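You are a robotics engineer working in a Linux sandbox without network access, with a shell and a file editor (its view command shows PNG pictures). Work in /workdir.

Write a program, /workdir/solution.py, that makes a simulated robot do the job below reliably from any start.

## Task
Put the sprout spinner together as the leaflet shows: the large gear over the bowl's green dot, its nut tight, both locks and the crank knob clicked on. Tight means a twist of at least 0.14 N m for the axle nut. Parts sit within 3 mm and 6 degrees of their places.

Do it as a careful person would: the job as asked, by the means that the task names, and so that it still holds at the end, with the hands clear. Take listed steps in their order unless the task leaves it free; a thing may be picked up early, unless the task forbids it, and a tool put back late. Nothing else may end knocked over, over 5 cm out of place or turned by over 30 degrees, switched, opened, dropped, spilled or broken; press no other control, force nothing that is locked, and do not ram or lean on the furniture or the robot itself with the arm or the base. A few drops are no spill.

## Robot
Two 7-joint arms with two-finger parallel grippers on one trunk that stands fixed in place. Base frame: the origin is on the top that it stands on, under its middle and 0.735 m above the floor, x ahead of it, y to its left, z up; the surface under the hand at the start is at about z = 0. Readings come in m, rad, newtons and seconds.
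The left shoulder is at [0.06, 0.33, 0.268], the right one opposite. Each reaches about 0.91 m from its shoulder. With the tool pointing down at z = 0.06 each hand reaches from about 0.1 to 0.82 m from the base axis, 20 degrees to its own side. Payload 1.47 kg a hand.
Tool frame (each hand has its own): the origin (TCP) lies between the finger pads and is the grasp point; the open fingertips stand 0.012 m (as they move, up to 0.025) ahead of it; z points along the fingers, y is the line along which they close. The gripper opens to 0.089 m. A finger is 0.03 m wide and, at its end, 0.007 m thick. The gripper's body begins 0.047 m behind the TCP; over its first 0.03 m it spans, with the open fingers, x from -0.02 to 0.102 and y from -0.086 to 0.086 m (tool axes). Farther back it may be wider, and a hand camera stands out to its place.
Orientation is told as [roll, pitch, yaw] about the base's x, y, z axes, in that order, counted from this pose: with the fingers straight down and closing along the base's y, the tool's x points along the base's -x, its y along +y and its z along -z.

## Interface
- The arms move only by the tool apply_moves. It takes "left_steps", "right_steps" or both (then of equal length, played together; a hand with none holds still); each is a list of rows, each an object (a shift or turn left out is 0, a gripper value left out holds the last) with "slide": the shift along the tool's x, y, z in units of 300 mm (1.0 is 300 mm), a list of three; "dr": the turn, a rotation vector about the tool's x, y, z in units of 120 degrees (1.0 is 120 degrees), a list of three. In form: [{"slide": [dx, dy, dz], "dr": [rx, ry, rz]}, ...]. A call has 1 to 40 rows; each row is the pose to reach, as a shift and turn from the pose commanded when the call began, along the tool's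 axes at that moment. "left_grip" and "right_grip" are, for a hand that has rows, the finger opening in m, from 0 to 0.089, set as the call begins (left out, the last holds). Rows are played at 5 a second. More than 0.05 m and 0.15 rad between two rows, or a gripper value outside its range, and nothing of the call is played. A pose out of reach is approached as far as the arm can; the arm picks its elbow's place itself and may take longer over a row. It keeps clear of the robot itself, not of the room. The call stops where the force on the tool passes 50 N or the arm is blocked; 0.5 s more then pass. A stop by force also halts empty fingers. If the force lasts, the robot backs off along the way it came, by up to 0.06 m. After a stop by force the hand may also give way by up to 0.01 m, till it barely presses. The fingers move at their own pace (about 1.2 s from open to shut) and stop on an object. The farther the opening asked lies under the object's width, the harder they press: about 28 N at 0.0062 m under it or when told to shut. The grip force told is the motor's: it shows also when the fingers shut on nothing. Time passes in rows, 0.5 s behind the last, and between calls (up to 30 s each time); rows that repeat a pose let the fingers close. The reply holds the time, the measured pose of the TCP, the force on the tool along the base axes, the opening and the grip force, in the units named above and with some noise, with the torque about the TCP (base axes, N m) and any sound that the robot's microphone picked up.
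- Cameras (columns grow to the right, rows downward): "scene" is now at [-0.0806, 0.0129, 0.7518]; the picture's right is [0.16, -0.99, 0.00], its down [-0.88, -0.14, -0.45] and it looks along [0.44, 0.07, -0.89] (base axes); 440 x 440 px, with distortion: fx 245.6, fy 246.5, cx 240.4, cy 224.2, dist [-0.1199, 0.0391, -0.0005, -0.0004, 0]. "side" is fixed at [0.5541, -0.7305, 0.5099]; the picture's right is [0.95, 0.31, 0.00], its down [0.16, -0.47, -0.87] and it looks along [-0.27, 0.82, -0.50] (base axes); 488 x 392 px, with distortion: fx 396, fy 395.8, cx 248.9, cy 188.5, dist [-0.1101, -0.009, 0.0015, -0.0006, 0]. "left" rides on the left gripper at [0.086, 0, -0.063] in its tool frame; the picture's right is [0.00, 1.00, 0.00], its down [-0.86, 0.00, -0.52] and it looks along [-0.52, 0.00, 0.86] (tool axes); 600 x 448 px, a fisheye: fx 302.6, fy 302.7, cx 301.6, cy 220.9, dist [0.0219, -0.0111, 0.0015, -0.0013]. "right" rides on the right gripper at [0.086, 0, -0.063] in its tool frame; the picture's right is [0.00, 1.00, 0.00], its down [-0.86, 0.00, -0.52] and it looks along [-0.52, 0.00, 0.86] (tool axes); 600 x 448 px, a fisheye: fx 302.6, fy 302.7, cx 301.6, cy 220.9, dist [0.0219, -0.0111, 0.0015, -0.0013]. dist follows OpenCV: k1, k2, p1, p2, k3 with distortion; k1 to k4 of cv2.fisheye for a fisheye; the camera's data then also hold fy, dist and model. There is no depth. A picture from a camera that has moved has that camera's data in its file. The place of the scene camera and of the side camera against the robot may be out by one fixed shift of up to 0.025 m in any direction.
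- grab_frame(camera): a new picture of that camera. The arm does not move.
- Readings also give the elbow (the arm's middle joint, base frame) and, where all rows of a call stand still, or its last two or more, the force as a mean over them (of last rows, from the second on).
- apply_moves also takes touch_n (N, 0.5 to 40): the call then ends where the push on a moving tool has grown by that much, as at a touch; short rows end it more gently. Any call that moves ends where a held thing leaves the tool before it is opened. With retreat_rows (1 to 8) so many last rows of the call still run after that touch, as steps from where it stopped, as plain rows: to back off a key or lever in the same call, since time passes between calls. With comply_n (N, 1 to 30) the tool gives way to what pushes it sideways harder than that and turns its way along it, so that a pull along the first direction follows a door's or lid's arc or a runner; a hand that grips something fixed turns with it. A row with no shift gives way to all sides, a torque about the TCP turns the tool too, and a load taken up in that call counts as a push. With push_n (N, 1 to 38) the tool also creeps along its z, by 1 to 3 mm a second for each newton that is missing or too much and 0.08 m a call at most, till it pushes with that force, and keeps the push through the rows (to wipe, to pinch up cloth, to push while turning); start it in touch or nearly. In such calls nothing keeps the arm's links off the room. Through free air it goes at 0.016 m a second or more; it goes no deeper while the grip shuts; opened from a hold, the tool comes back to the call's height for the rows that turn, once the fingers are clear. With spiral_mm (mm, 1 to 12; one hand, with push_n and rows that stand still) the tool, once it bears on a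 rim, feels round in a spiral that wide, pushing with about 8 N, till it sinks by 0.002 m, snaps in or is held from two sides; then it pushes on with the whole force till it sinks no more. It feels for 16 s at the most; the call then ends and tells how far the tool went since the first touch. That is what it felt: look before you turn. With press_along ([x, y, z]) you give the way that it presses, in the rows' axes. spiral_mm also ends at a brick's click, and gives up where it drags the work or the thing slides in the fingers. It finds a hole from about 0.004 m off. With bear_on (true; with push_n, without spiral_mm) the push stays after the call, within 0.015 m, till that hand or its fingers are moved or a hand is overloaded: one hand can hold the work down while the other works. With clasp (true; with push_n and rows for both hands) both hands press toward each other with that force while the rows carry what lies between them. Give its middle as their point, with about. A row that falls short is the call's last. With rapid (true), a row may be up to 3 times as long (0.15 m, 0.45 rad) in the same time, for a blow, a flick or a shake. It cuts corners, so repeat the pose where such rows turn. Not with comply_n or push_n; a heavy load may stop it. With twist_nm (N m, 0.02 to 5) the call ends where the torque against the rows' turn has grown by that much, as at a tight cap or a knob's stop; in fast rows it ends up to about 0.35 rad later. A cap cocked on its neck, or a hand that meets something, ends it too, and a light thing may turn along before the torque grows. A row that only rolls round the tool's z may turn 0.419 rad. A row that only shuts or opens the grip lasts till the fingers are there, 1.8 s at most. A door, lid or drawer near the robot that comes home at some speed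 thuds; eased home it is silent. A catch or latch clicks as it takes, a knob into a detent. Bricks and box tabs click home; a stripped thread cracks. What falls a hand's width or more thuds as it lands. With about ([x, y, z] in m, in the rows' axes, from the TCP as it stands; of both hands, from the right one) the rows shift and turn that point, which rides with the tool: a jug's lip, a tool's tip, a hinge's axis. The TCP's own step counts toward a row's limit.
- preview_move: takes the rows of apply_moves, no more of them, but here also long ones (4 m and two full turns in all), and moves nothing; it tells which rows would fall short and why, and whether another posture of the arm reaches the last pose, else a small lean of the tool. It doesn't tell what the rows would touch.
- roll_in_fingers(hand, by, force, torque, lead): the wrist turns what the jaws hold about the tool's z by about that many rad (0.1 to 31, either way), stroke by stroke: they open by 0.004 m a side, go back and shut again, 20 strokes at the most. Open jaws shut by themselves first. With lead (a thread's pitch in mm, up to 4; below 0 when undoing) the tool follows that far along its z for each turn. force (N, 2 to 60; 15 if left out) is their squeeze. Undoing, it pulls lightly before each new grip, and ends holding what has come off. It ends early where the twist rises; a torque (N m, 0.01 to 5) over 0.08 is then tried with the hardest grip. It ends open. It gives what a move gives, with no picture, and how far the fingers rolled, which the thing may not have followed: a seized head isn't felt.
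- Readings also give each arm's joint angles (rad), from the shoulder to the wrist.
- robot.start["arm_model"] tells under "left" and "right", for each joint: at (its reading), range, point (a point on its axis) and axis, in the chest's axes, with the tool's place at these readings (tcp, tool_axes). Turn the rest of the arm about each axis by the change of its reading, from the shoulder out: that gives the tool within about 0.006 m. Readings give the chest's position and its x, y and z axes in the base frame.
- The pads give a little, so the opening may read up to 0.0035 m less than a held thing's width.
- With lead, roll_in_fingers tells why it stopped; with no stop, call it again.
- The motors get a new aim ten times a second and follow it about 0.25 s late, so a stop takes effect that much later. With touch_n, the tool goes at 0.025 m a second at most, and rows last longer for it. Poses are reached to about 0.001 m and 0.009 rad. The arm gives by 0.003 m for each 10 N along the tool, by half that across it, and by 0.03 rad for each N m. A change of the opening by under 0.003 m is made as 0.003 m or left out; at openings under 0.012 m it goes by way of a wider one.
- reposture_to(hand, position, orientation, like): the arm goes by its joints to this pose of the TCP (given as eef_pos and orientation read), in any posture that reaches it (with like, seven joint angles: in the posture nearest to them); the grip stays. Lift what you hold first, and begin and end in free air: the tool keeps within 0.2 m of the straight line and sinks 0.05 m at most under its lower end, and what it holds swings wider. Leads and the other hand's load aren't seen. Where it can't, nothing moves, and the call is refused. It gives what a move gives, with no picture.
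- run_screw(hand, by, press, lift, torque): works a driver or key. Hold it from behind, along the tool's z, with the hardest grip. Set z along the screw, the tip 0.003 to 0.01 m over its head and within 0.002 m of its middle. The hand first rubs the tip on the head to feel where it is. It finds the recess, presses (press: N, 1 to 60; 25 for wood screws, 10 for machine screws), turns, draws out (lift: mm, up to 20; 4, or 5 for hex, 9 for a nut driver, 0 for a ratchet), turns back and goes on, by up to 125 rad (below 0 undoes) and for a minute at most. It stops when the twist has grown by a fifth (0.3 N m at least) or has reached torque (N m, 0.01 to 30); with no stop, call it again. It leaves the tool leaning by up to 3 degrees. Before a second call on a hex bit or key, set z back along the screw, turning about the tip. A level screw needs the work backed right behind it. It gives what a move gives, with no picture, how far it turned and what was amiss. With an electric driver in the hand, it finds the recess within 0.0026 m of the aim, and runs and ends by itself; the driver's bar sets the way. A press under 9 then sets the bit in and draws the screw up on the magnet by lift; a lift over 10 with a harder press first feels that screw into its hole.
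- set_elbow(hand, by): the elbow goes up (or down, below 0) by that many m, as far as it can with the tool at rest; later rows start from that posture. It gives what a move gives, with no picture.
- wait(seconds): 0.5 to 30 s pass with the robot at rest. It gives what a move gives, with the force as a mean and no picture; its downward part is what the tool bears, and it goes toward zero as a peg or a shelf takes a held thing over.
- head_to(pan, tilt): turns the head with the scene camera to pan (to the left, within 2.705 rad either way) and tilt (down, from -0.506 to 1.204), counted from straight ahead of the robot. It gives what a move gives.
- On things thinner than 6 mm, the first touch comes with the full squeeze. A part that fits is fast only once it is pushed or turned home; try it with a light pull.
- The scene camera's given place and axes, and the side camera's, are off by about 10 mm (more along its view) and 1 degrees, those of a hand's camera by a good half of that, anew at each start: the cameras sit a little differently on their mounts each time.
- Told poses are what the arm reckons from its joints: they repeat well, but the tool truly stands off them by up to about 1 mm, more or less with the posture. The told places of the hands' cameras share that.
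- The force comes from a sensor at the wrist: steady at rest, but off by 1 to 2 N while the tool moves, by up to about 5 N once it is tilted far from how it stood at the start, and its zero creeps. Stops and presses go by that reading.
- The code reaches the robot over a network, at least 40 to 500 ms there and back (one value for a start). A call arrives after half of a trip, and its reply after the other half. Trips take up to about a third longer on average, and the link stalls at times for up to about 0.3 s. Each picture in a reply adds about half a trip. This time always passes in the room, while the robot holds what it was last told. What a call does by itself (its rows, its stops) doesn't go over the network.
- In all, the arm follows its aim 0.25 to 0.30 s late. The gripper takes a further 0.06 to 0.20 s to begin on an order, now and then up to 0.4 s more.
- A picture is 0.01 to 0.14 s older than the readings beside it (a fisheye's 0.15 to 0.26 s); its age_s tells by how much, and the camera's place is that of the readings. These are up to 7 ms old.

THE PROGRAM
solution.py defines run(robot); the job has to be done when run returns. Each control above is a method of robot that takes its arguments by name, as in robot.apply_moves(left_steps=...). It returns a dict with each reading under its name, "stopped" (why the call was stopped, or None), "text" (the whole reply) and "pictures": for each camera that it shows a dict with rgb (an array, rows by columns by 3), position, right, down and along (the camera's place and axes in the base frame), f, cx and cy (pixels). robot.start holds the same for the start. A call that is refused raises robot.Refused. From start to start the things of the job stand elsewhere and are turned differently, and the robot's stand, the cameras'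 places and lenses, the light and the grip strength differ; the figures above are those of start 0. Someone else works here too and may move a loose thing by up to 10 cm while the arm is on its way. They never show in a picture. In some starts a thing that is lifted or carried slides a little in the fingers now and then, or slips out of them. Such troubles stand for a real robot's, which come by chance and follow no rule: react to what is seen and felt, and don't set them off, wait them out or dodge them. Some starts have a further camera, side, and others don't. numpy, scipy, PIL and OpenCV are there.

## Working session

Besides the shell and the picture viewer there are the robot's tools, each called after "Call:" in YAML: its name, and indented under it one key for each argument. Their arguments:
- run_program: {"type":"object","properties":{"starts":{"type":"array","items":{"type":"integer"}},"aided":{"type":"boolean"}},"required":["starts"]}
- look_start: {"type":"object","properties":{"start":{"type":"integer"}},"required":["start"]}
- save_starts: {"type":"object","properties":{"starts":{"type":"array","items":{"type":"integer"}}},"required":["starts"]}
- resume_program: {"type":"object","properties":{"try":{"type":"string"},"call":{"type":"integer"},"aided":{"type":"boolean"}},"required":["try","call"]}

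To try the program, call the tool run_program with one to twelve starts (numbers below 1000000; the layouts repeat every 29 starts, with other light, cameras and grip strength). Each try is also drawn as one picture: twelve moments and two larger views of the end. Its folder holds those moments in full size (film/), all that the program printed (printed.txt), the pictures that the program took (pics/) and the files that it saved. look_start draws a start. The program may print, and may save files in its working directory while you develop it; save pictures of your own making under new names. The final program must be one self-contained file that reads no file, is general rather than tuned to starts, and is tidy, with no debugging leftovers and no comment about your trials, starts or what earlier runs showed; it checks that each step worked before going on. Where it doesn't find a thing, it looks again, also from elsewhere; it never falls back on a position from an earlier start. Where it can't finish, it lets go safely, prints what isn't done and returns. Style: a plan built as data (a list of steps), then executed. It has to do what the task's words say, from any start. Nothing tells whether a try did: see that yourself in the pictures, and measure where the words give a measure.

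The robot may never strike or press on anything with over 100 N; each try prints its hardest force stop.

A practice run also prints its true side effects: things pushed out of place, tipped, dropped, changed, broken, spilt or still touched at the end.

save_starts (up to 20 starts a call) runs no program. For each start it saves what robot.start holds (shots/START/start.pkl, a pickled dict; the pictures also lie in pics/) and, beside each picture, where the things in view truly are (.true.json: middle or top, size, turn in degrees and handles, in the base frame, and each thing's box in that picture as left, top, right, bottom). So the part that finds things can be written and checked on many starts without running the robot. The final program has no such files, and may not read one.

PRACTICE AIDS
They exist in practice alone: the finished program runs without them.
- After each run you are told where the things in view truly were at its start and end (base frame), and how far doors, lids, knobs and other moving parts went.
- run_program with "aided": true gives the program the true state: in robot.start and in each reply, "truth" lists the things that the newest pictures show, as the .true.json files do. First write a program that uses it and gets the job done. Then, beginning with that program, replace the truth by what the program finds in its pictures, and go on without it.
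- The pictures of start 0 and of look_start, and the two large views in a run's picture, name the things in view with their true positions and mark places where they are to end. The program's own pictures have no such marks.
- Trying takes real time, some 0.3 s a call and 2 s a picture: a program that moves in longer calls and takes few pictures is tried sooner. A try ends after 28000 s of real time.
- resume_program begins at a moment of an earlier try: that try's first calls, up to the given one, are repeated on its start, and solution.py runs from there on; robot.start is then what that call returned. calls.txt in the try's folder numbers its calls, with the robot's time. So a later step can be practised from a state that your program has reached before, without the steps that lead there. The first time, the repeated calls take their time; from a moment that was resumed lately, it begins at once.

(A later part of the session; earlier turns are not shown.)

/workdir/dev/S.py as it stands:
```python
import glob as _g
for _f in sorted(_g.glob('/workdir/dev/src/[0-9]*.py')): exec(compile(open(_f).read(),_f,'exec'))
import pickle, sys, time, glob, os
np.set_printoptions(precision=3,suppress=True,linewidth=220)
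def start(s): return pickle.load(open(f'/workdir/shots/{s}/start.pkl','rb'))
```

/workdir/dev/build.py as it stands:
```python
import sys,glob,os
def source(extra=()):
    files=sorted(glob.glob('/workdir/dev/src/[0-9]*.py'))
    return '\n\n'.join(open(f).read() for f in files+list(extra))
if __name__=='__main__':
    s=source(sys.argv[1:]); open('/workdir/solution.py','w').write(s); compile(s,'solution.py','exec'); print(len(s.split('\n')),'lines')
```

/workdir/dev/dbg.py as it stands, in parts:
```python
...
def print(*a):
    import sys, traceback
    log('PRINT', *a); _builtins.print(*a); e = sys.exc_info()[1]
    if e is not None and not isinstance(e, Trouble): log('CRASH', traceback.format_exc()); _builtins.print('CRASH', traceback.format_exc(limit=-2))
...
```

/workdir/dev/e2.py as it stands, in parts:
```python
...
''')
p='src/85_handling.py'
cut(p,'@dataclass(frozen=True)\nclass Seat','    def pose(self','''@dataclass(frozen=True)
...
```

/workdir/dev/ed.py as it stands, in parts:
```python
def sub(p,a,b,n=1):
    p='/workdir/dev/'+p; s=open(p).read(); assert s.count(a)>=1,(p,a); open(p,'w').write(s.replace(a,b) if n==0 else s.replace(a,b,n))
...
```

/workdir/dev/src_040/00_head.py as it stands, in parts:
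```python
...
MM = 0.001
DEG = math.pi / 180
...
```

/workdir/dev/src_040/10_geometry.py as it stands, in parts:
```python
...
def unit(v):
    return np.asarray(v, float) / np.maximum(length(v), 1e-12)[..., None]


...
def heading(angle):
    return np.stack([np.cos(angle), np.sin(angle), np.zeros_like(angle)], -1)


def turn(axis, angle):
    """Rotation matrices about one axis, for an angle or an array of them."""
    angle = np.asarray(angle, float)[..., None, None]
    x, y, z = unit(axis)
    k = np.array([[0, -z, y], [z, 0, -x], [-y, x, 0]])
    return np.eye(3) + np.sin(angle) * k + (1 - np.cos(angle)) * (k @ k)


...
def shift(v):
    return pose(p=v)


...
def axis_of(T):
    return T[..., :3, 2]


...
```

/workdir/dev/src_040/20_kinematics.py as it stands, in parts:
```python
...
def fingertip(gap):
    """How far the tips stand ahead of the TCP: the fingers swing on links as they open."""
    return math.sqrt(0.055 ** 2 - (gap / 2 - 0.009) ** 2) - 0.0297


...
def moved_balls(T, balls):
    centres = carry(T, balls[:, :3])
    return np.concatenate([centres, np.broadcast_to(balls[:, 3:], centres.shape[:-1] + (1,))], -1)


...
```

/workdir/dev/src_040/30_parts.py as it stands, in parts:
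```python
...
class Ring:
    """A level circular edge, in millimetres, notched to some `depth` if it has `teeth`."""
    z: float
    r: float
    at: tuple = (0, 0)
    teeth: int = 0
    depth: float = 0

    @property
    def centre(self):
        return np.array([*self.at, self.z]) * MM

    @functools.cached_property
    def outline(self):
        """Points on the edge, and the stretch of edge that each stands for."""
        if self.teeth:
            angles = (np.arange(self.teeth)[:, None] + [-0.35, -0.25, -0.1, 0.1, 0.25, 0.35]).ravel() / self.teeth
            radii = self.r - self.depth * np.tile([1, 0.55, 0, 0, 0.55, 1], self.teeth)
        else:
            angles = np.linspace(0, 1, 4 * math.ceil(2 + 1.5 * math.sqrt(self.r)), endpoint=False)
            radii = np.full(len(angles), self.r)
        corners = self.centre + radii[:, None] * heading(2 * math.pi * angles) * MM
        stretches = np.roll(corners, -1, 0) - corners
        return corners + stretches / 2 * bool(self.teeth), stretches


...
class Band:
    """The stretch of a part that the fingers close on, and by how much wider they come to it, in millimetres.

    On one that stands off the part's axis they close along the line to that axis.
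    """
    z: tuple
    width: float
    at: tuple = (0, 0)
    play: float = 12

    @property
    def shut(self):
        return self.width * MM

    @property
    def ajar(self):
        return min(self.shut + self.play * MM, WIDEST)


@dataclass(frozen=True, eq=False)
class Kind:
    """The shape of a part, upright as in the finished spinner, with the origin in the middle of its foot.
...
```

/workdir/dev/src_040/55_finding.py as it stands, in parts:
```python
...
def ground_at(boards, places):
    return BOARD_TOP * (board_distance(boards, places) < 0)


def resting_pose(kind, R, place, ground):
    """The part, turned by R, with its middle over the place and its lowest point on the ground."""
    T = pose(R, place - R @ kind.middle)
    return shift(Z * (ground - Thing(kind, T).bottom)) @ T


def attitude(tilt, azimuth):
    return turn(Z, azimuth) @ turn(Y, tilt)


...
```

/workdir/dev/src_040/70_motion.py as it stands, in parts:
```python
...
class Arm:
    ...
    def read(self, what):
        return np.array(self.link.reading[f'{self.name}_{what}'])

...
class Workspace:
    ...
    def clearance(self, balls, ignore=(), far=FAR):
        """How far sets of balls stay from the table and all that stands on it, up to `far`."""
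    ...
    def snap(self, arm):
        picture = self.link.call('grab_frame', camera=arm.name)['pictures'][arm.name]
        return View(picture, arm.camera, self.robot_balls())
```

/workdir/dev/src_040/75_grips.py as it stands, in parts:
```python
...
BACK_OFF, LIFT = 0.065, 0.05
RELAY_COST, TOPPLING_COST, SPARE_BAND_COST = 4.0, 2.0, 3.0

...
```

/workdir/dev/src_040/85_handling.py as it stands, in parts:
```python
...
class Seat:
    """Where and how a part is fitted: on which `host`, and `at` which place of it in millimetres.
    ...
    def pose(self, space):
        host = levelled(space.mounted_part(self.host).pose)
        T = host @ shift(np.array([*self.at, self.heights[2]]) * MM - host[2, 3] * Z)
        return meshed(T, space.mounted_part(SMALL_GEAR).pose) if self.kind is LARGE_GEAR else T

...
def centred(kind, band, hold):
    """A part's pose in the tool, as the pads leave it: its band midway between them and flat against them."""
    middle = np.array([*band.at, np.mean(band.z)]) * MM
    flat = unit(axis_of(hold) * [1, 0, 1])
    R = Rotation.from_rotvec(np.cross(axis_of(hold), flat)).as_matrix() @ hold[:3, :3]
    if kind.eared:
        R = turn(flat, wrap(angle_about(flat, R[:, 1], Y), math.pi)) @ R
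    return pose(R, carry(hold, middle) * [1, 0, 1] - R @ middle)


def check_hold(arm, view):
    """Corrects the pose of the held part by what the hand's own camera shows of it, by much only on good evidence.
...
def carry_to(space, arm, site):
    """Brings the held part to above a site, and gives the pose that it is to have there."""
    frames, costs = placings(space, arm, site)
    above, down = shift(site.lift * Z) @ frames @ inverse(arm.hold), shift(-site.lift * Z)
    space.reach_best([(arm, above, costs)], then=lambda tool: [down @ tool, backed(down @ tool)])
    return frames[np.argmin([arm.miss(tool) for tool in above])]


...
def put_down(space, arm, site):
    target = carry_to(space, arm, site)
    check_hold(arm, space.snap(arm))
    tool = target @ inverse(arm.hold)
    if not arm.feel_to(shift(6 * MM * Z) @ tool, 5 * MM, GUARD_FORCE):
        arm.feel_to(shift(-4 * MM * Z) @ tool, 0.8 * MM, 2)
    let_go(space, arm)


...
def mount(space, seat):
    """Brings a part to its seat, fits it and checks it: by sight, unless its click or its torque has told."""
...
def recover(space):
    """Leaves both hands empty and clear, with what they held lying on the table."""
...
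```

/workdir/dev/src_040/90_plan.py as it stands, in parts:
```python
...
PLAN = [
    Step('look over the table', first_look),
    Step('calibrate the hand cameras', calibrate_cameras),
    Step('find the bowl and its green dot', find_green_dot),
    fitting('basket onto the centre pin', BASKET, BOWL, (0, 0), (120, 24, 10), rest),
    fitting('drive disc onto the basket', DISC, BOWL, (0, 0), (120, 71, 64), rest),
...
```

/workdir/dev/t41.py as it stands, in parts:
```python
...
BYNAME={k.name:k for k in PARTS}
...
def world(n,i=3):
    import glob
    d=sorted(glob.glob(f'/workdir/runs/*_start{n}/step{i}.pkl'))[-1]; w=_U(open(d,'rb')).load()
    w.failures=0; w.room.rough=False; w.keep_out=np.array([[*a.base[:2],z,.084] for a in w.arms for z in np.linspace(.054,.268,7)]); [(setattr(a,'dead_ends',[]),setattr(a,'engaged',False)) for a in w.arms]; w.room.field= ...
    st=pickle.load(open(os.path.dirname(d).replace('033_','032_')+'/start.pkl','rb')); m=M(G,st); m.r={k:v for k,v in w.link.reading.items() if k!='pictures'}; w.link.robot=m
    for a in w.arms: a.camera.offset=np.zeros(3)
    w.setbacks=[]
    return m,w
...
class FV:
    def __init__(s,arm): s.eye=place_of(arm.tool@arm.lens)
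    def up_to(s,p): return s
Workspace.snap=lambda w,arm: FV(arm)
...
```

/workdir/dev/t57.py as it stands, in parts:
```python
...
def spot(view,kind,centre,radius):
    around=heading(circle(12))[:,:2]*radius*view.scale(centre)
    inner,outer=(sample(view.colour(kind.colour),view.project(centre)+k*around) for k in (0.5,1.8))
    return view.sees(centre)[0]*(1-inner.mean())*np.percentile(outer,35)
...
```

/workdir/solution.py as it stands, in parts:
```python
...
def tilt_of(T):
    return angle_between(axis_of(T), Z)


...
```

View /workdir/view/m.png

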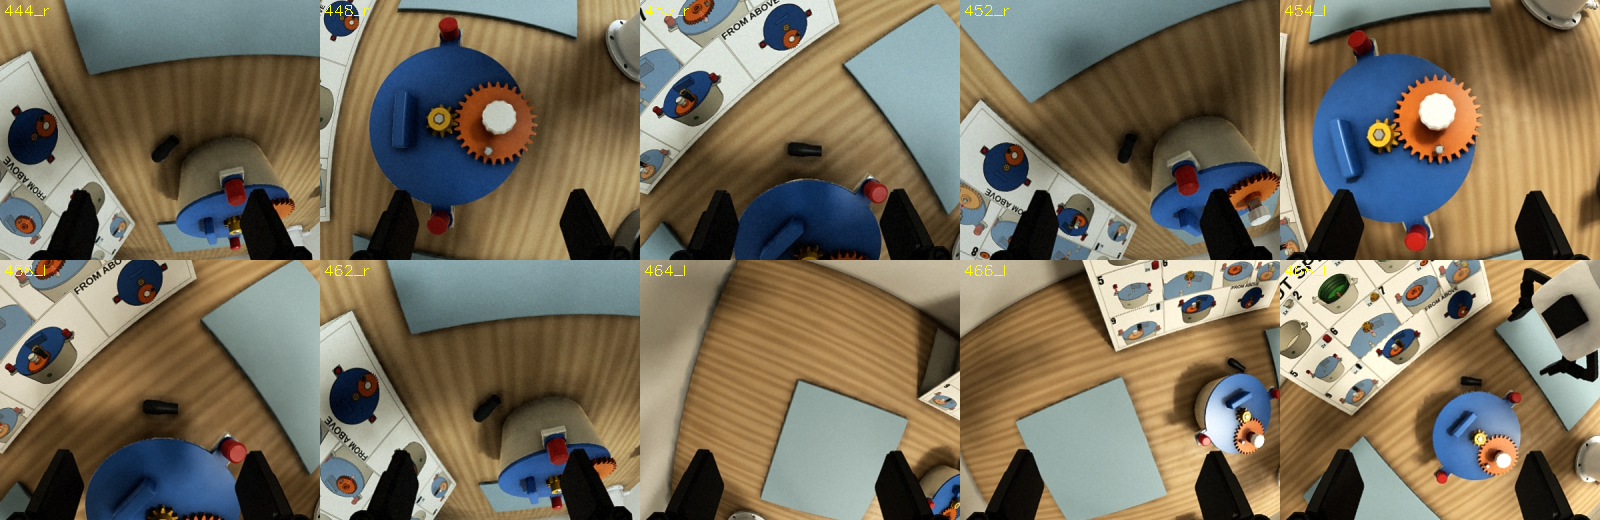

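```bash
cd /workdir/dev; cat capsize.py worsen.py; cat src/10_geometry.py | sed -n 1,170p; grep -n "bands" src/*.py
```

```text
def capsize(space):
    thing = next_part(space, LARGE_GEAR); locate(space, thing)
    if thing.pose[2, 2] < 0: return
    sites = [Site(resting_pose(LARGE_GEAR, attitude(tilt * DEG, az), spot * [1, 1, 0], spot[2])) for spot in free_spots(space, thing) for az in circle(8) for tilt in (95, 100)]
    here = present_site(space, thing).table(space, thing)[0] + grips(LARGE_GEAR, LARGE_GEAR.bands[0])[1]
    costs = [(here + s.table(space, thing)[0]).min() for s in sites]
    if not np.isfinite(min(costs)): return print('no capsize')
    arm, band, tool, site = next_move(space, thing, sites[np.argmin(costs)])
    pick_up(space, thing, arm, band, tool); put_down(space, arm, site); thing.fallen = True
PLAN.insert(next(i for i, s in enumerate(PLAN) if s.text.startswith('large gear')), Step('capsize', capsize))
def worsen(space, seat):
    find_spinner(space); lid = space.mounted_part(LID)
    ways = np.linspace(0.02, 0.12, 6)[:, None, None] * heading(circle(12))
    bowls = moved_balls(shift(ways + (BOARD_TOP + MM) * Z) @ space.mounted_part(BOWL).pose, BOWL.skin)
    ways = ways[np.minimum.accumulate(space.clearance(bowls, space.mounted)) > 8 * MM]
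    ways = ways[np.argsort(length(ways) + 1e-4 * ways[:, 0])]
    bad = [w for w in ways if w[0] < -0.01 and not np.isfinite(seat_cost(space, seat, w))]
    others = [w for w in ways if 0.035 < length(w) < 0.045]
    log('WORSEN', len(ways), len(bad), np.round(lid.middle, 3))
    for way in bad + others:
        try: arm, band, tool, site = next_move(space, lid, Site(shift(way) @ lid.pose))
        except Trouble: continue
        log('WORSEN way', np.round(way * 1000), 'bad' if any(way is w for w in bad) else 'other')
        take_hold(space, lid, arm, band, tool); start = arm.tool
        arm.feel_to(shift(way + 3 * MM * unit(way)) @ start, 2 * MM, SLIDING_FORCE)
        move_spinner(space, shift(place_of(arm.tool - start)) @ lid.pose); let_go(space, arm); find_spinner(space)
        return
PLAN.insert(next(i for i, s in enumerate(PLAN) if s.text.startswith('slide')), Step('worsen', worsen, (NUT_SEAT,)))
# ---------------------------------------------------------------- geometry

def length(v):
    return np.sqrt(dot(v, v))


def unit(v):
    return np.asarray(v, float) / np.maximum(length(v), 1e-12)[..., None]


def dot(a, b):
    return np.einsum('...i,...i', a, b)


def wrap(angle, period=2 * math.pi):
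    return (angle + period / 2) % period - period / 2


def ramp(value, zero, one):
    """Goes from 0 to 1 while the value goes from `zero` to `one`."""
    return np.clip((value - zero) / (one - zero), 0, 1)


def circle(count):
    return np.arange(count) * 2 * math.pi / count


def heading(angle):
    return np.stack([np.cos(angle), np.sin(angle), np.zeros_like(angle)], -1)


def turn(axis, angle):
    """Rotation matrices about one axis, for an angle or an array of them."""
    angle = np.asarray(angle, float)[..., None, None]
    x, y, z = unit(axis)
    k = np.array([[0, -z, y], [z, 0, -x], [-y, x, 0]])
    return np.eye(3) + np.sin(angle) * k + (1 - np.cos(angle)) * (k @ k)


def apply(R, v):
    return (R @ np.asarray(v)[..., None])[..., 0]


def angle_about(axis, a, b):
    """The turn about the axis that takes a toward b."""
    return np.arctan2(dot(axis, np.cross(a, b)), dot(a, b) - dot(a, axis) * dot(b, axis))


def angle_between(a, b):
    return math.acos(np.clip(unit(a) @ unit(b), -1, 1))


def pose(R=np.eye(3), p=np.zeros(3)):
    """Homogeneous matrices from rotations and positions."""
    T = np.zeros(np.broadcast_shapes(np.shape(R)[:-2], np.shape(p)[:-1]) + (4, 4))
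    T[..., :3, :3], T[..., :3, 3], T[..., 3, 3] = R, p, 1
    return T


def shift(v):
    return pose(p=v)


def spin(axis, angle):
    return pose(turn(axis, angle))


def twist(v):
    """The pose made of a shift v[:3] and a rotation vector v[3:]."""
    return pose(Rotation.from_rotvec(v[3:]).as_matrix(), v[:3])


def untwist(T):
    return np.r_[T[:3, 3], Rotation.from_matrix(T[:3, :3]).as_rotvec()]


def inverse(T):
    return np.linalg.inv(T)


def carry(T, points):
    """Points given in the frames T, in the frame that T is given in."""
    points = np.asarray(points, float)
    if points.ndim == 1:
        return apply(T[..., :3, :3], points) + T[..., :3, 3]
    return points @ T[..., :3, :3].swapaxes(-1, -2) + T[..., None, :3, 3]


def place_of(T):
    return T[..., :3, 3]


def axis_of(T):
    return T[..., :3, 2]


def yaw_of(T):
    return math.atan2(T[1, 0] - T[0, 1], T[0, 0] + T[1, 1])


def tilt_of(T):
    return angle_between(axis_of(T), Z)


def euler_angles(R):
    """Roll, pitch and yaw, also where the pitch is a right angle."""
    yaw = math.atan2(R[1, 0], R[0, 0])
    R = turn(Z, -yaw) @ R
    return [math.atan2(-R[1, 2], R[1, 1]), math.atan2(-R[2, 0], R[0, 0]), yaw]


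def levelled(T):
    return pose(turn(Z, yaw_of(T)), place_of(T))


def squared(T):
    """The frame turned about its own z till its y is level."""
    return T @ spin(Z, angle_about(Z, Y, np.cross(T[2, :3], Z)))


def about(point, T):
    """The motion T, made about a point instead of the origin."""
    return shift(point) @ T @ shift(-np.asarray(point))


def line(start, end, step, swing):
    """Poses from just after `start` to `end`, at most `step` and `swing` apart."""
    way = untwist(inverse(start) @ end)
    count = max(1, math.ceil(length(way[:3]) / step), math.ceil(length(way[3:]) / swing))
    return [start @ twist(way * (i + 1) / count) for i in range(count)]


@dataclass(frozen=True)
class Solid:
    """An upright frustum, in millimetres, drawn out to a rounded box by `core` and hollow if it has a `wall`."""
    z: tuple
    r: tuple
    at: tuple = (0, 0)
    core: tuple = (0, 0)
    wall: float = 0

    def distance(self, points):
        p = points / MM
        (z0, z1), (r0, r1) = self.z, self.r
        dx, dy = abs(p[..., 0] - self.at[0]) - self.core[0], abs(p[..., 1] - self.at[1]) - self.core[1]
        side = np.hypot(np.maximum(dx, 0), np.maximum(dy, 0)) + np.minimum(np.maximum(dx, dy), 0)
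        side = side - r0 - (r1 - r0) * ramp(p[..., 2], z0, z1)
        if self.wall:
            side = np.maximum(side, -self.wall - side)
        end = np.maximum(z0 - p[..., 2], p[..., 2] - z1)
        return (np.hypot(np.maximum(side, 0), np.maximum(end, 0)) + np.minimum(np.maximum(side, end), 0)) * MM

    def rims(self):
        """Points round the lower and the upper edge, and the outward direction at each."""
        (a, b), radius = self.core, max(self.r)
        steps = math.ceil(2 + 1.5 * math.sqrt(radius))
        cores, outs = [], []
        for quarter, (start, end) in enumerate(zip([(a, -b), (a, b), (-a, b), (-a, -b)],
                                                   [(a, b), (-a, b), (-a, -b), (a, -b)])):
            straight = np.linspace(start, end, math.ceil(math.dist(start, end) / 4), endpoint=False)
            cores += [*straight, *[end] * steps]
            outs += [quarter] * len(straight) + [quarter + i / steps for i in range(steps)]
        outs = heading(np.array(outs) * math.pi / 2)
        cores = np.c_[np.add(cores, self.at), np.zeros(len(outs))]
        return np.stack([(cores + r * outs + z * Z) * MM for z, r in zip(self.z, self.r)]), outs


def rod(z0, z1, r0, r1=None, **more):
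    return Solid((z0, z1), (r0, r1 or r0), **more)
src/30_parts.py:54:    It is held by the first of its `bands` if that can be done. `marks` are spots of another colour (x, y, z, radius)
src/30_parts.py:61:    bands: tuple = ()
src/30_parts.py:124:              bands=(Band((5, 20), 17.6),), rings=(Ring(60, 67), Ring(60, 63.3), Ring(20, 9)))
src/30_parts.py:126:            bands=(Band((22, 46), 9.4),), rings=(Ring(9.8, 67), Ring(45.8, 4.7)), metal=(rod(20, 46, 4.6),))
src/30_parts.py:130:           bands=(Band((6, 29), 12, at=(0, 33)),), rings=(Ring(4, 5.5), *[Ring(4, 4.7, ear) for ear in EARS]),
src/30_parts.py:133:            bands=(Band((0, 18), 18),), lying=(90,), toppling=(115, 90),
src/30_parts.py:136:                  bands=(Band((8, 19), 18.8), Band((0, 8), 29)), lying=(112,), toppling=(45, 0),
src/30_parts.py:139:                  bands=(CRANK_PIN, Band((0, 8), 74.4)), lying=(-168.5, 90), toppling=(72, 0),
src/30_parts.py:144:           bands=(Band((12, 24.3), 24.8),), lying=(90, 65), toppling=(115, 90),
src/30_parts.py:147:            bands=(Band((25, 40), 19), Band((0, 10), 13.5)), lying=(90,), toppling=(115, 90))
src/75_grips.py:41:    return tools, costs + SPARE_BAND_COST * kind.bands.index(band)
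src/75_grips.py:124:        for band in thing.kind.bands:
src/75_grips.py:170:    bands, hold_cost = zip(*((band, cost) for band in thing.kind.bands for cost in grips(thing.kind, band)[1]))
src/75_grips.py:187:    return space.arms[arm], bands[grip], tools[arm, grip], sites[site]
```

```bash
cd /workdir/dev; grep -n "def resting_pose" -A22 src/5*.py; grep -n "def attitude" -A8 src/*.py; ls /workdir/runs/*/step12.pkl | tail -30; cat ed.py
```

```text
src/55_finding.py:75:def resting_pose(kind, R, place, ground):
src/55_finding.py-76-    """The part, turned by R, with its middle over the place and its lowest point on the ground."""
src/55_finding.py-77-    T = pose(R, place - R @ kind.middle)
src/55_finding.py-78-    return shift(Z * (ground - Thing(kind, T).bottom)) @ T
src/55_finding.py-79-
src/55_finding.py-80-
src/55_finding.py-81-def attitude(tilt, azimuth):
src/55_finding.py-82-    return turn(Z, azimuth) @ turn(Y, tilt)
src/55_finding.py-83-
src/55_finding.py-84-
src/55_finding.py-85-def implausibility(kind, T, boards):
src/55_finding.py-86-    """From 0 to 1: how far a pose is from lying on the table, on a board, or over the edge of one."""
src/55_finding.py-87-    skin = carry(T, kind.skin[:, :3])
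src/55_finding.py-88-    outside = board_distance(boards, skin)
src/55_finding.py-89-    sunk = (BOARD_TOP * (outside < -4 * MM) - skin[:, 2]).max()
src/55_finding.py-90-    afloat = (skin[:, 2] - BOARD_TOP * (outside < 4 * MM)).min()
src/55_finding.py-91-    leaning = abs(tilt_of(T) / DEG - np.abs([0, 180, *kind.lying])).min()
src/55_finding.py-92-    propped = math.asin(BOARD_TOP / kind.extent) / DEG * (abs(outside).min() < 4 * MM)
src/55_finding.py-93-    return max(ramp(sunk, 1 * MM, 3.5 * MM), ramp(afloat, 1.5 * MM, 7 * MM), 0.7 * ramp(leaning - propped, 8, 20))
src/55_finding.py-94-
src/55_finding.py-95-
src/55_finding.py-96-def coverage(kind, T, view):
src/55_finding.py-97-    """The share of a part's outline that is filled with its colour."""
src/55_finding.py:81:def attitude(tilt, azimuth):
src/55_finding.py-82-    return turn(Z, azimuth) @ turn(Y, tilt)
src/55_finding.py-83-
src/55_finding.py-84-
src/55_finding.py-85-def implausibility(kind, T, boards):
src/55_finding.py-86-    """From 0 to 1: how far a pose is from lying on the table, on a board, or over the edge of one."""
src/55_finding.py-87-    skin = carry(T, kind.skin[:, :3])
src/55_finding.py-88-    outside = board_distance(boards, skin)
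src/55_finding.py-89-    sunk = (BOARD_TOP * (outside < -4 * MM) - skin[:, 2]).max()
/workdir/runs/029_start128/step12.pkl
/workdir/runs/029_start129/step12.pkl
/workdir/runs/029_start130/step12.pkl
/workdir/runs/029_start131/step12.pkl
/workdir/runs/029_start132/step12.pkl
/workdir/runs/029_start133/step12.pkl
/workdir/runs/029_start134/step12.pkl
/workdir/runs/029_start135/step12.pkl
/workdir/runs/029_start136/step12.pkl
/workdir/runs/029_start137/step12.pkl
/workdir/runs/029_start138/step12.pkl
/workdir/runs/029_start139/step12.pkl
/workdir/runs/031_start152/step12.pkl
/workdir/runs/031_start158/step12.pkl
/workdir/runs/031_start161/step12.pkl
/workdir/runs/032_start149/step12.pkl
/workdir/runs/032_start150/step12.pkl
/workdir/runs/032_start153/step12.pkl
/workdir/runs/032_start154/step12.pkl
/workdir/runs/032_start155/step12.pkl
/workdir/runs/038_start174/step12.pkl
/workdir/runs/038_start177/step12.pkl
/workdir/runs/038_start178/step12.pkl
/workdir/runs/038_start179/step12.pkl
/workdir/runs/038_start182/step12.pkl
/workdir/runs/038_start183/step12.pkl
/workdir/runs/038_start188/step12.pkl
/workdir/runs/038_start191/step12.pkl
/workdir/runs/038_start196/step12.pkl
/workdir/runs/038_start197/step12.pkl
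def sub(p,a,b,n=1):
    p='/workdir/dev/'+p; s=open(p).read(); assert s.count(a)>=1,(p,a); open(p,'w').write(s.replace(a,b) if n==0 else s.replace(a,b,n))
def cut(p,a,b,new):
    p='/workdir/dev/'+p; s=open(p).read(); i=s.index(a); j=s.index(b,i+1) if b else len(s); open(p,'w').write(s[:i]+new+s[j:])
```

```bash
cd /workdir/dev; cat > e1.py <<'E'
from ed import *
sub('src/30_parts.py', '''    On one that stands off the part's axis they close along the line to that axis.
    """
    z: tuple
    width: float
    at: tuple = (0, 0)
    play: float = 12
''', '''    On one that stands off the part's axis they close along the line to that axis. On an `endwise` one they close along
    the axis itself, which serves to take a lying part out of a tight spot.
    """
    z: tuple
    width: float
    at: tuple = (0, 0)
    play: float = 12
    endwise: bool = False
''')
sub('src/30_parts.py', '''@dataclass(frozen=True, eq=False)
class Kind:''', '''def ends(height):
    return Band((0, height), height, endwise=True)


@dataclass(frozen=True, eq=False)
class Kind:''')
sub('src/30_parts.py', 'bands=(Band((0, 18), 18),), lying', 'bands=(Band((0, 18), 18), ends(20)), lying')
sub('src/30_parts.py', 'Band((0, 8), 29)), lying', 'Band((0, 8), 29), ends(19)), lying')
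sub('src/30_parts.py', 'bands=(Band((12, 24.3), 24.8),), lying', 'bands=(Band((12, 24.3), 24.8), ends(26)), lying')
sub('src/30_parts.py', 'Band((0, 10), 13.5)), lying', 'Band((0, 10), 13.5), ends(44)), lying')
sub('src/75_grips.py', '''@functools.cache
def grips(kind, band):
''', '''def endwise_grips(kind, band):
    """Grips on the two ends of a part, with its axis at several places on the pads, and a cost for each."""
    aside, depth = np.array(list(itertools.product(range(-10, 11, 5), (2, 4, 6)))).T * MM
    on_pads = aside[:, None] * X + (fingertip(band.shut) - depth)[:, None] * Z
    tools = pose(turn(X, np.array([[90], [-90]]) * DEG), kind.middle) @ shift(-on_pads)
    return tools.reshape(-1, 4, 4), np.tile(ENDWISE_COST + 7 * MM / depth + 100 * abs(aside), 2)


@functools.cache
def grips(kind, band):
    if band.endwise:
        return endwise_grips(kind, band)
''')
sub('src/75_grips.py', 'RELAY_COST, TOPPLING_COST, SPARE_BAND_COST = 4.0, 2.0, 3.0', 'RELAY_COST, TOPPLING_COST, SPARE_BAND_COST, ENDWISE_COST = 4.0, 2.0, 3.0, 6.0')
sub('src/85_handling.py', 'flat = unit(axis_of(hold) * [1, 0, 1])', 'flat = unit(axis_of(hold) * (Y if band.endwise else X + Z))')
sub('src/85_handling.py', '''    target = carry_to(space, arm, site)
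    check_hold(arm, space.snap(arm))
''', '''    target = carry_to(space, arm, site)
    if not arm.band.endwise:
        check_hold(arm, space.snap(arm))
''')
E
python e1.py; cat > t180.py <<'E'
import sys; A=sys.argv[1:]; sys.argv=sys.argv[:1]
__name__='x'
exec(open('/workdir/dev/t41.py').read())
n=int(A[0]); kind=BYNAME[A[1]]; tilt=float(A[2]); i={'knob':12,'nut':11,'lock':7,'small gear':9}[A[1]]
step=PLAN[i]
for r in map(float,A[3].split(',')):
  for az in range(0,360,45):
    m,w=world(n,i); OUT=[]; t0=time.time()
    c=w.mounted[0].middle*[1,1,0]; t=next(t for t in w.loose if t.kind is kind)
    p=c+r*MM*heading(np.array(az*DEG))
    t.pose=resting_pose(kind,attitude(tilt*DEG,(az+90)*DEG),p,ground_at(w.boards,p))
    cl=w.clearance(moved_balls(t.pose,kind.skin),[t])
    seat=copy.copy(step.arguments[0])
    for w.failures in range(0,6,2):
        try:
            s2=Seat(seat.kind,seat.host,seat.at,seat.heights,rest,seat.sweep,seat.travel)
            object.__setattr__(s2,'site',seat.site); mount(w,s2); break
        except Trouble as e:
            OUT.append(f'!!{e}'); recover(w)
    print(r,az,p.round(2)[:2],f'cl {cl*1000:.0f} cpu {time.time()-t0:.0f}',' | '.join(OUT),flush=True)
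E
(timeout 500 python t180.py 179 knob 90 105 > /tmp/a.txt 2>&1 &  timeout 500 python t180.py 183 lock 90 90 > /tmp/b.txt 2>&1; wait); cat /tmp/a.txt /tmp/b.txt
```

```text
Traceback (most recent call last):
  File "/workdir/dev/t180.py", line 17, in <module>
    object.__setattr__(s2,'site',seat.site); mount(w,s2); break
                                             ~~~~~^^^^^^
  File "/workdir/dev/src/85_handling.py", line 437, in mount
    target = aim(space, arm, seat)
  File "/workdir/dev/src/85_handling.py", line 419, in aim
    check_hold(arm, view)
    ~~~~~~~~~~^^^^^^^^^^^
  File "/workdir/dev/src/85_handling.py", line 110, in check_hold
    if kind is LARGE_GEAR or view.sees(carry(thing.pose, kind.skin[:, :3])).mean() < 0.15:
                             ^^^^^^^^^
AttributeError: 'FV' object has no attribute 'sees'
Traceback (most recent call last):
  File "/workdir/dev/t180.py", line 17, in <module>
    object.__setattr__(s2,'site',seat.site); mount(w,s2); break
                                             ~~~~~^^^^^^
  File "/workdir/dev/src/85_handling.py", line 437, in mount
    target = aim(space, arm, seat)
  File "/workdir/dev/src/85_handling.py", line 419, in aim
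    check_hold(arm, view)
    ~~~~~~~~~~^^^^^^^^^^^
  File "/workdir/dev/src/85_handling.py", line 110, in check_hold
    if kind is LARGE_GEAR or view.sees(carry(thing.pose, kind.skin[:, :3])).mean() < 0.15:
                             ^^^^^^^^^
AttributeError: 'FV' object has no attribute 'sees'
```

```bash
cd /workdir/dev; sed -i 's/    def up_to(s,p): return s/    def up_to(s,*p): return s\n    def sees(s,p): return np.ones(len(p))/' t41.py; export OMP_NUM_THREADS=1 OPENBLAS_NUM_THREADS=1
(timeout 400 python t180.py 179 knob 90 105 > /tmp/a.txt 2>&1 &  timeout 400 python t180.py 183 lock 90 90 > /tmp/b.txt 2>&1; wait); cat /tmp/a.txt /tmp/b.txt
```

```text
105.0 0 [ 0.44 -0.17] cl 0 cpu 15 knob:r a-30 u-11 d2 t60 [12s]
105.0 45 [ 0.41 -0.1 ] cl 0 cpu 12 knob:r** a170 u-0 d4 t5 RELAY90 [8s] | knob:r a60 u9 d4 t30
105.0 90 [ 0.34 -0.07] cl 0 cpu 12 knob:r** a-180 u-10 d4 t25 RELAY90 [8s] | knob:r a60 u9 d4 t30
105.0 135 [ 0.26 -0.1 ] cl 0 cpu 12 knob:l** a145 u0 d4 t10 RELAY90 [8s] | knob:r a60 u9 d4 t30
105.0 180 [ 0.23 -0.17] cl 0 cpu 13 knob:l** a180 u-0 d4 t15 RELAY90 [7s] | knob:r a60 u9 d4 t30
105.0 225 [ 0.26 -0.24] cl 0 cpu 11 knob:l** a169 u-0 d4 t5 RELAY90 [7s] | knob:r a60 u9 d4 t30
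105.0 270 [ 0.34 -0.28] cl 0 cpu 11 knob:r** a-180 u-10 d4 t25 RELAY90 [7s] | knob:r a60 u9 d4 t30
105.0 315 [ 0.41 -0.24] cl 0 cpu 18 !!no grip on the knob leads to its seat | knob:l** a-175 u-10 d6 t0 RELAY90 [6s] | knob:r a60 u9 d4 t30
90.0 0 [ 0.38 -0.23] cl 0 cpu 11 lock:r* a180 u-10 d4 t5 RELAY90 [7s] | lock:r a90 u-8 d6 t0
90.0 45 [ 0.36 -0.17] cl 0 cpu 11 lock:r* a162 u0 d4 t15 RELAY90 [7s] | lock:r a90 u-8 d5 t0
90.0 90 [ 0.29 -0.14] cl 0 cpu 11 lock:r* a180 u-10 d4 t50 RELAY90 [8s] | lock:r a90 u-8 d5 t0
90.0 135 [ 0.23 -0.17] cl 0 cpu 13 lock:l* a139 u-0 d4 t15 RELAY90 [7s] | lock:r a90 u-8 d5 t0
90.0 180 [ 0.2  -0.23] cl 0 cpu 23 !!no grip on the lock leads to its seat | !!no grip on the lock leads to its seat | !!no grip on the lock leads to its seat
90.0 225 [ 0.23 -0.29] cl 0 cpu 21 !!no grip on the lock leads to its seat | !!no grip on the lock leads to its seat | !!no grip on the lock leads to its seat
90.0 270 [ 0.29 -0.32] cl 0 cpu 10 lock:r* a180 u-10 d4 t45 RELAY90 [6s] | lock:r a90 u-8 d6 t0
90.0 315 [ 0.36 -0.29] cl 0 cpu 9 lock:r* a171 u-0 d4 t15 RELAY90 [6s] | lock:r a90 u-8 d5 t0
```

```bash
cd /workdir/dev; cat > forceends.py <<'E'
_nm1 = next_move
def next_move(space, thing, seat):
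    global present_site
    if thing.kind.small and 50 * DEG < tilt_of(thing.pose) < 130 * DEG and not getattr(thing, 'forced', 0):
        thing.forced = 1
        ps = present_site
        def present_site(space, thing):
            site = ps(space, thing); tb = site.table
            def table(space, thing):
                c, t = tb(space, thing)
                mask = np.array([b.endwise for b in thing.kind.bands for _ in grips(thing.kind, b)[1]])
                return np.where(mask, c, np.inf), t
            site.table = table
            return site
        try: return _nm1(space, thing, seat)
        except Trouble: pass
        finally: present_site = ps
    return _nm1(space, thing, seat)
E
cd ..; python dev/build.py /workdir/dev/forceends.py /workdir/dev/rec.py /workdir/dev/dbg.py; python -c "import ast;ast.parse(open('/workdir/solution.py').read())"
```

```text
2749 lines
```

Call:
run_program:
  starts: [213,214,215]
  aided: true

```text
start 213: the program ran to its end; ended at 1019 s after 475 calls; force stops 0; side effects: none; picture: runs/041_start213/film.png
truly, at the start (base frame, m): spinner bowl middle [0.293, -0.086, 0.052], turned -81.0 degrees; spinner basket middle [0.231, 0.174, 0.04], turned 10.0 degrees; drive disc middle [0.494, 0.206, 0.031], turned 22.0 degrees; spinner lid middle [0.403, -0.391, 0.024], turned -85.0 degrees; small gear middle [0.185, 0.346, 0.01], turned -20.0 degrees; large gear middle [0.158, -0.481, 0.017], turned 104.0 degrees; lid lock middle [0.277, 0.374, 0.01], turned 73.0 degrees; lid lock middle [0.222, -0.248, 0.01], turned -44.0 degrees; axle nut middle [0.158, -0.264, 0.013], turned -38.0 degrees; black crank knob middle [0.424, -0.188, 0.01], turned -134.0 degrees; spinner parts board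 middle [0.329, 0.2, 0.005], turned -88.0 degrees; sprout spinner leaflet middle [0.633, -0.145, 0.133], turned -90.0 degrees
truly, at the end (base frame, m): spinner bowl middle [0.293, -0.087, 0.052], turned -82.0 degrees; spinner basket middle [0.294, -0.087, 0.04], turned -46.0 degrees; drive disc middle [0.293, -0.086, 0.087], turned -52.0 degrees; spinner lid middle [0.293, -0.087, 0.1], turned -81.0 degrees; small gear middle [0.293, -0.086, 0.1], turned 127.0 degrees; large gear middle [0.246, -0.095, 0.101], turned 92.0 degrees; lid lock middle [0.28, 0.004, 0.101], turned 31.0 degrees; lid lock middle [0.307, -0.178, 0.101], turned -4.0 degrees; axle nut middle [0.246, -0.094, 0.118], turned -22.0 degrees; black crank knob middle [0.245, -0.069, 0.12], turned 29.0 degrees; spinner parts board middle [0.33, -0.44, 0.005], turned -91.0 degrees; napkin middle [0.282, -0.694, 0.022], its own corners [[0.389, -0.696, 0.006], [0.292, -0.658, 0.001], [0.171, -0.668, 0.001], [0.261, -0.752, 0.001]], 16% lying open; spinner parts board middle [0.329, 0.2, 0.005], turned -88.0 degrees
click the first lock on: the fingers met something on their way to the lock
large gear onto the axle: the large gear does not lift freely
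The spinner is put together.

start 214: the program ran to its end; ended at 1054 s after 419 calls; force stops 0; side effects: none; picture: runs/041_start214/film.png
truly, at the start (base frame, m): spinner bowl middle [0.348, 0.083, 0.052], turned -98.0 degrees; spinner basket middle [0.206, 0.47, 0.04], turned 61.0 degrees; drive disc middle [0.499, 0.496, 0.032], turned -100.0 degrees; spinner lid middle [0.381, -0.166, 0.024], turned -90.0 degrees; small gear middle [0.468, 0.264, 0.015], turned 148.0 degrees; large gear middle [0.139, -0.109, 0.016], turned -88.0 degrees; lid lock middle [0.198, 0.234, 0.01], turned 105.0 degrees; lid lock middle [0.203, -0.27, 0.02], turned 111.0 degrees; axle nut middle [0.38, -0.377, 0.013], turned 84.0 degrees; black crank knob middle [0.123, -0.169, 0.01], turned 122.0 degrees; sprout spinner leaflet middle [0.628, 0.066, 0.133], turned -90.0 degrees; spinner parts board middle [0.32, -0.186, 0.005], turned -90.0 degrees; spinner parts board middle [0.344, 0.408, 0.005], turned -88.0 degrees
truly, at the end (base frame, m): spinner bowl middle [0.346, 0.084, 0.052], turned -100.0 degrees; spinner basket middle [0.346, 0.084, 0.04], turned -83.0 degrees; drive disc middle [0.346, 0.084, 0.087], turned -163.0 degrees; spinner lid middle [0.346, 0.084, 0.1], turned -99.0 degrees; small gear middle [0.346, 0.084, 0.1], turned -164.0 degrees; large gear middle [0.299, 0.091, 0.101], turned -89.0 degrees; lid lock middle [0.331, -0.007, 0.101], turned 46.0 degrees; lid lock middle [0.362, 0.175, 0.101], turned 43.0 degrees; axle nut middle [0.299, 0.091, 0.118], turned 123.0 degrees; black crank knob middle [0.299, 0.065, 0.12], turned -122.0 degrees; spinner parts board middle [0.32, -0.186, 0.005], turned -90.0 degrees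; napkin middle [0.281, -0.494, 0.022], its own corners [[0.389, -0.496, 0.006], [0.291, -0.458, 0.001], [0.171, -0.468, 0.001], [0.26, -0.552, 0.001]], 16% lying open
The spinner is put together.

start 215: the program ran to its end; ended at 1140 s after 485 calls; force stops 0; side effects: none; picture: runs/041_start215/film.png
truly, at the start (base frame, m): spinner bowl middle [0.291, 0.311, 0.052], turned -90.0 degrees; spinner basket middle [0.186, 0.525, 0.04], turned -147.0 degrees; drive disc middle [0.438, 0.724, 0.033], turned 1.0 degrees; spinner lid middle [0.4, 0.0, 0.024], turned -90.0 degrees; small gear middle [0.182, 0.665, 0.02], turned 135.0 degrees; large gear middle [0.448, 0.154, 0.011], turned 4.0 degrees; lid lock middle [0.321, 0.552, 0.02], turned -31.0 degrees; lid lock middle [0.227, -0.165, 0.009], turned -179.0 degrees; axle nut middle [0.159, 0.09, 0.013], turned 7.0 degrees; black crank knob middle [0.355, -0.138, 0.019], turned 96.0 degrees; spinner parts board middle [0.34, -0.02, 0.005], turned -90.0 degrees; spinner parts board middle [0.31, 0.597, 0.005], turned -81.0 degrees; sprout spinner leaflet middle [0.618, 0.314, 0.133], turned -91.0 degrees
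truly, at the end (base frame, m): spinner bowl middle [0.291, 0.312, 0.052], turned -90.0 degrees; spinner basket middle [0.291, 0.312, 0.04], turned 163.0 degrees; drive disc middle [0.291, 0.312, 0.087], turned -67.0 degrees; spinner lid middle [0.291, 0.312, 0.1], turned -90.0 degrees; small gear middle [0.291, 0.312, 0.1], turned 45.0 degrees; large gear middle [0.243, 0.312, 0.101], turned -124.0 degrees; lid lock middle [0.291, 0.22, 0.101], turned -54.0 degrees; lid lock middle [0.291, 0.404, 0.101], turned 165.0 degrees; axle nut middle [0.243, 0.312, 0.118], turned 108.0 degrees; black crank knob middle [0.229, 0.29, 0.12], turned -107.0 degrees; sprout spinner leaflet middle [0.618, 0.314, 0.133], turned -91.0 degrees; spinner parts board middle [0.34, -0.02, 0.005], turned -90.0 degrees; napkin middle [0.281, -0.294, 0.022], its own corners [[0.389, -0.296, 0.006], [0.291, -0.258, 0.001], [0.171, -0.268, 0.001], [0.26, -0.352, 0.001]], 16% lying open
The spinner is put together.
```

```bash
cd /workdir; python dev/build.py; for n in 213 214 215; do echo == $n; grep -E "^< next_move|PRINT|=== END" runs/041_start$n/log.txt | cut -c1-150; done
```

```text
2576 lines
== 213
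< next_move cpu 1.5 right a8 u-1 d4.5 t8 SEAT
< next_move cpu 1.5 left a7 u0 d11.5 t1 SEAT
< next_move cpu 2.3 right a-0 u0 d11.0 t0 SEAT
< next_move cpu 1.9 right a-15 u7 d2.5 t15 SEAT
PRINT click the first lock on: the fingers met something on their way to the lock
< next_move cpu 0.8 right a15 u-7 d2.5 t15 SEAT
< next_move cpu 0.9 left a-15 u0 d2.5 t15 SEAT
< next_move cpu 2.7 left a-30 u-1 d0.5 t30 SEAT
< next_move cpu 5.5 right a45 u-11 d3.0 t35 SEAT
PRINT large gear onto the axle: the large gear does not lift freely
< next_move cpu 1.3 right a45 u-11 d3.0 t35 SEAT
< next_move cpu 7.4 right a-30 u-7 d4.5 t30 RELAY0 [0.24, 0.12, 0.01]
< next_move cpu 0.7 right a0 u0 d11.5 t0 SEAT
< next_move cpu 9.9 left SPARE SPARE a121 u0 d6.0 t0 RELAY90 [0.452, -0.26, 0.009]
< next_move cpu 0.6 left a75 u3 d3.5 t15 SEAT
PRINT The spinner is put together.
=== END t=1018 wall 2233
== 214
< next_move cpu 1.3 left a15 u-4 d3.5 t15 SEAT
< next_move cpu 1.3 left a7 u-0 d11.5 t1 SEAT
< next_move cpu 2.5 left a-0 u0 d11.0 t0 SEAT
< next_move cpu 1.7 left a-30 u11 d2.5 t30 SEAT
< next_move cpu 0.8 right a-30 u10 d4.5 t30 SEAT
< next_move cpu 3.1 right a-15 u-3 d2.5 t14 SEAT
< next_move cpu 5.2 left a30 u-11 d3.5 t21 SEAT
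< next_move cpu 7.0 right a-15 u-0 d11.0 t15 RELAY0 [0.24, -0.1, 0.01]
< next_move cpu 0.7 left a0 u-0 d11.5 t0 SEAT
< next_move cpu 10.2 right SPARE SPARE a-137 u0 d4.0 t15 RELAY90 [0.208, -0.1, 0.019]
< next_move cpu 0.8 left a-60 u-9 d4.0 t30 SEAT
PRINT The spinner is put together.
=== END t=1053 wall 2159
== 215
< next_move cpu 1.4 left a15 u-4 d3.5 t15 SEAT
< next_move cpu 1.5 left a-7 u-0 d11.5 t7 SEAT
< next_move cpu 2.1 left a0 u-0 d11.0 t0 SEAT
< next_move cpu 1.9 left a-0 u0 d6.0 t0 SEAT
< next_move cpu 12.7 left a-90 u8 d4.0 t5 RELAY90 [0.24, 0.0, 0.019]
< next_move cpu 0.9 left a-45 u-8 d1.0 t45 SEAT
< next_move cpu 2.9 left a0 u5 d4.0 t0 SEAT
< next_move cpu 5.8 right SPARE a30 u-13 d1.5 t30 SEAT
< next_move cpu 0.4 left a0 u0 d11.5 t0 SEAT
< next_move cpu 10.6 left SPARE SPARE a178 u-0 d6.0 t0 RELAY90 [0.37, -0.088, 0.019]
< next_move cpu 0.6 left a-75 u-3 d3.5 t15 SEAT
PRINT The spinner is put together.
=== END t=1140 wall 2699
```

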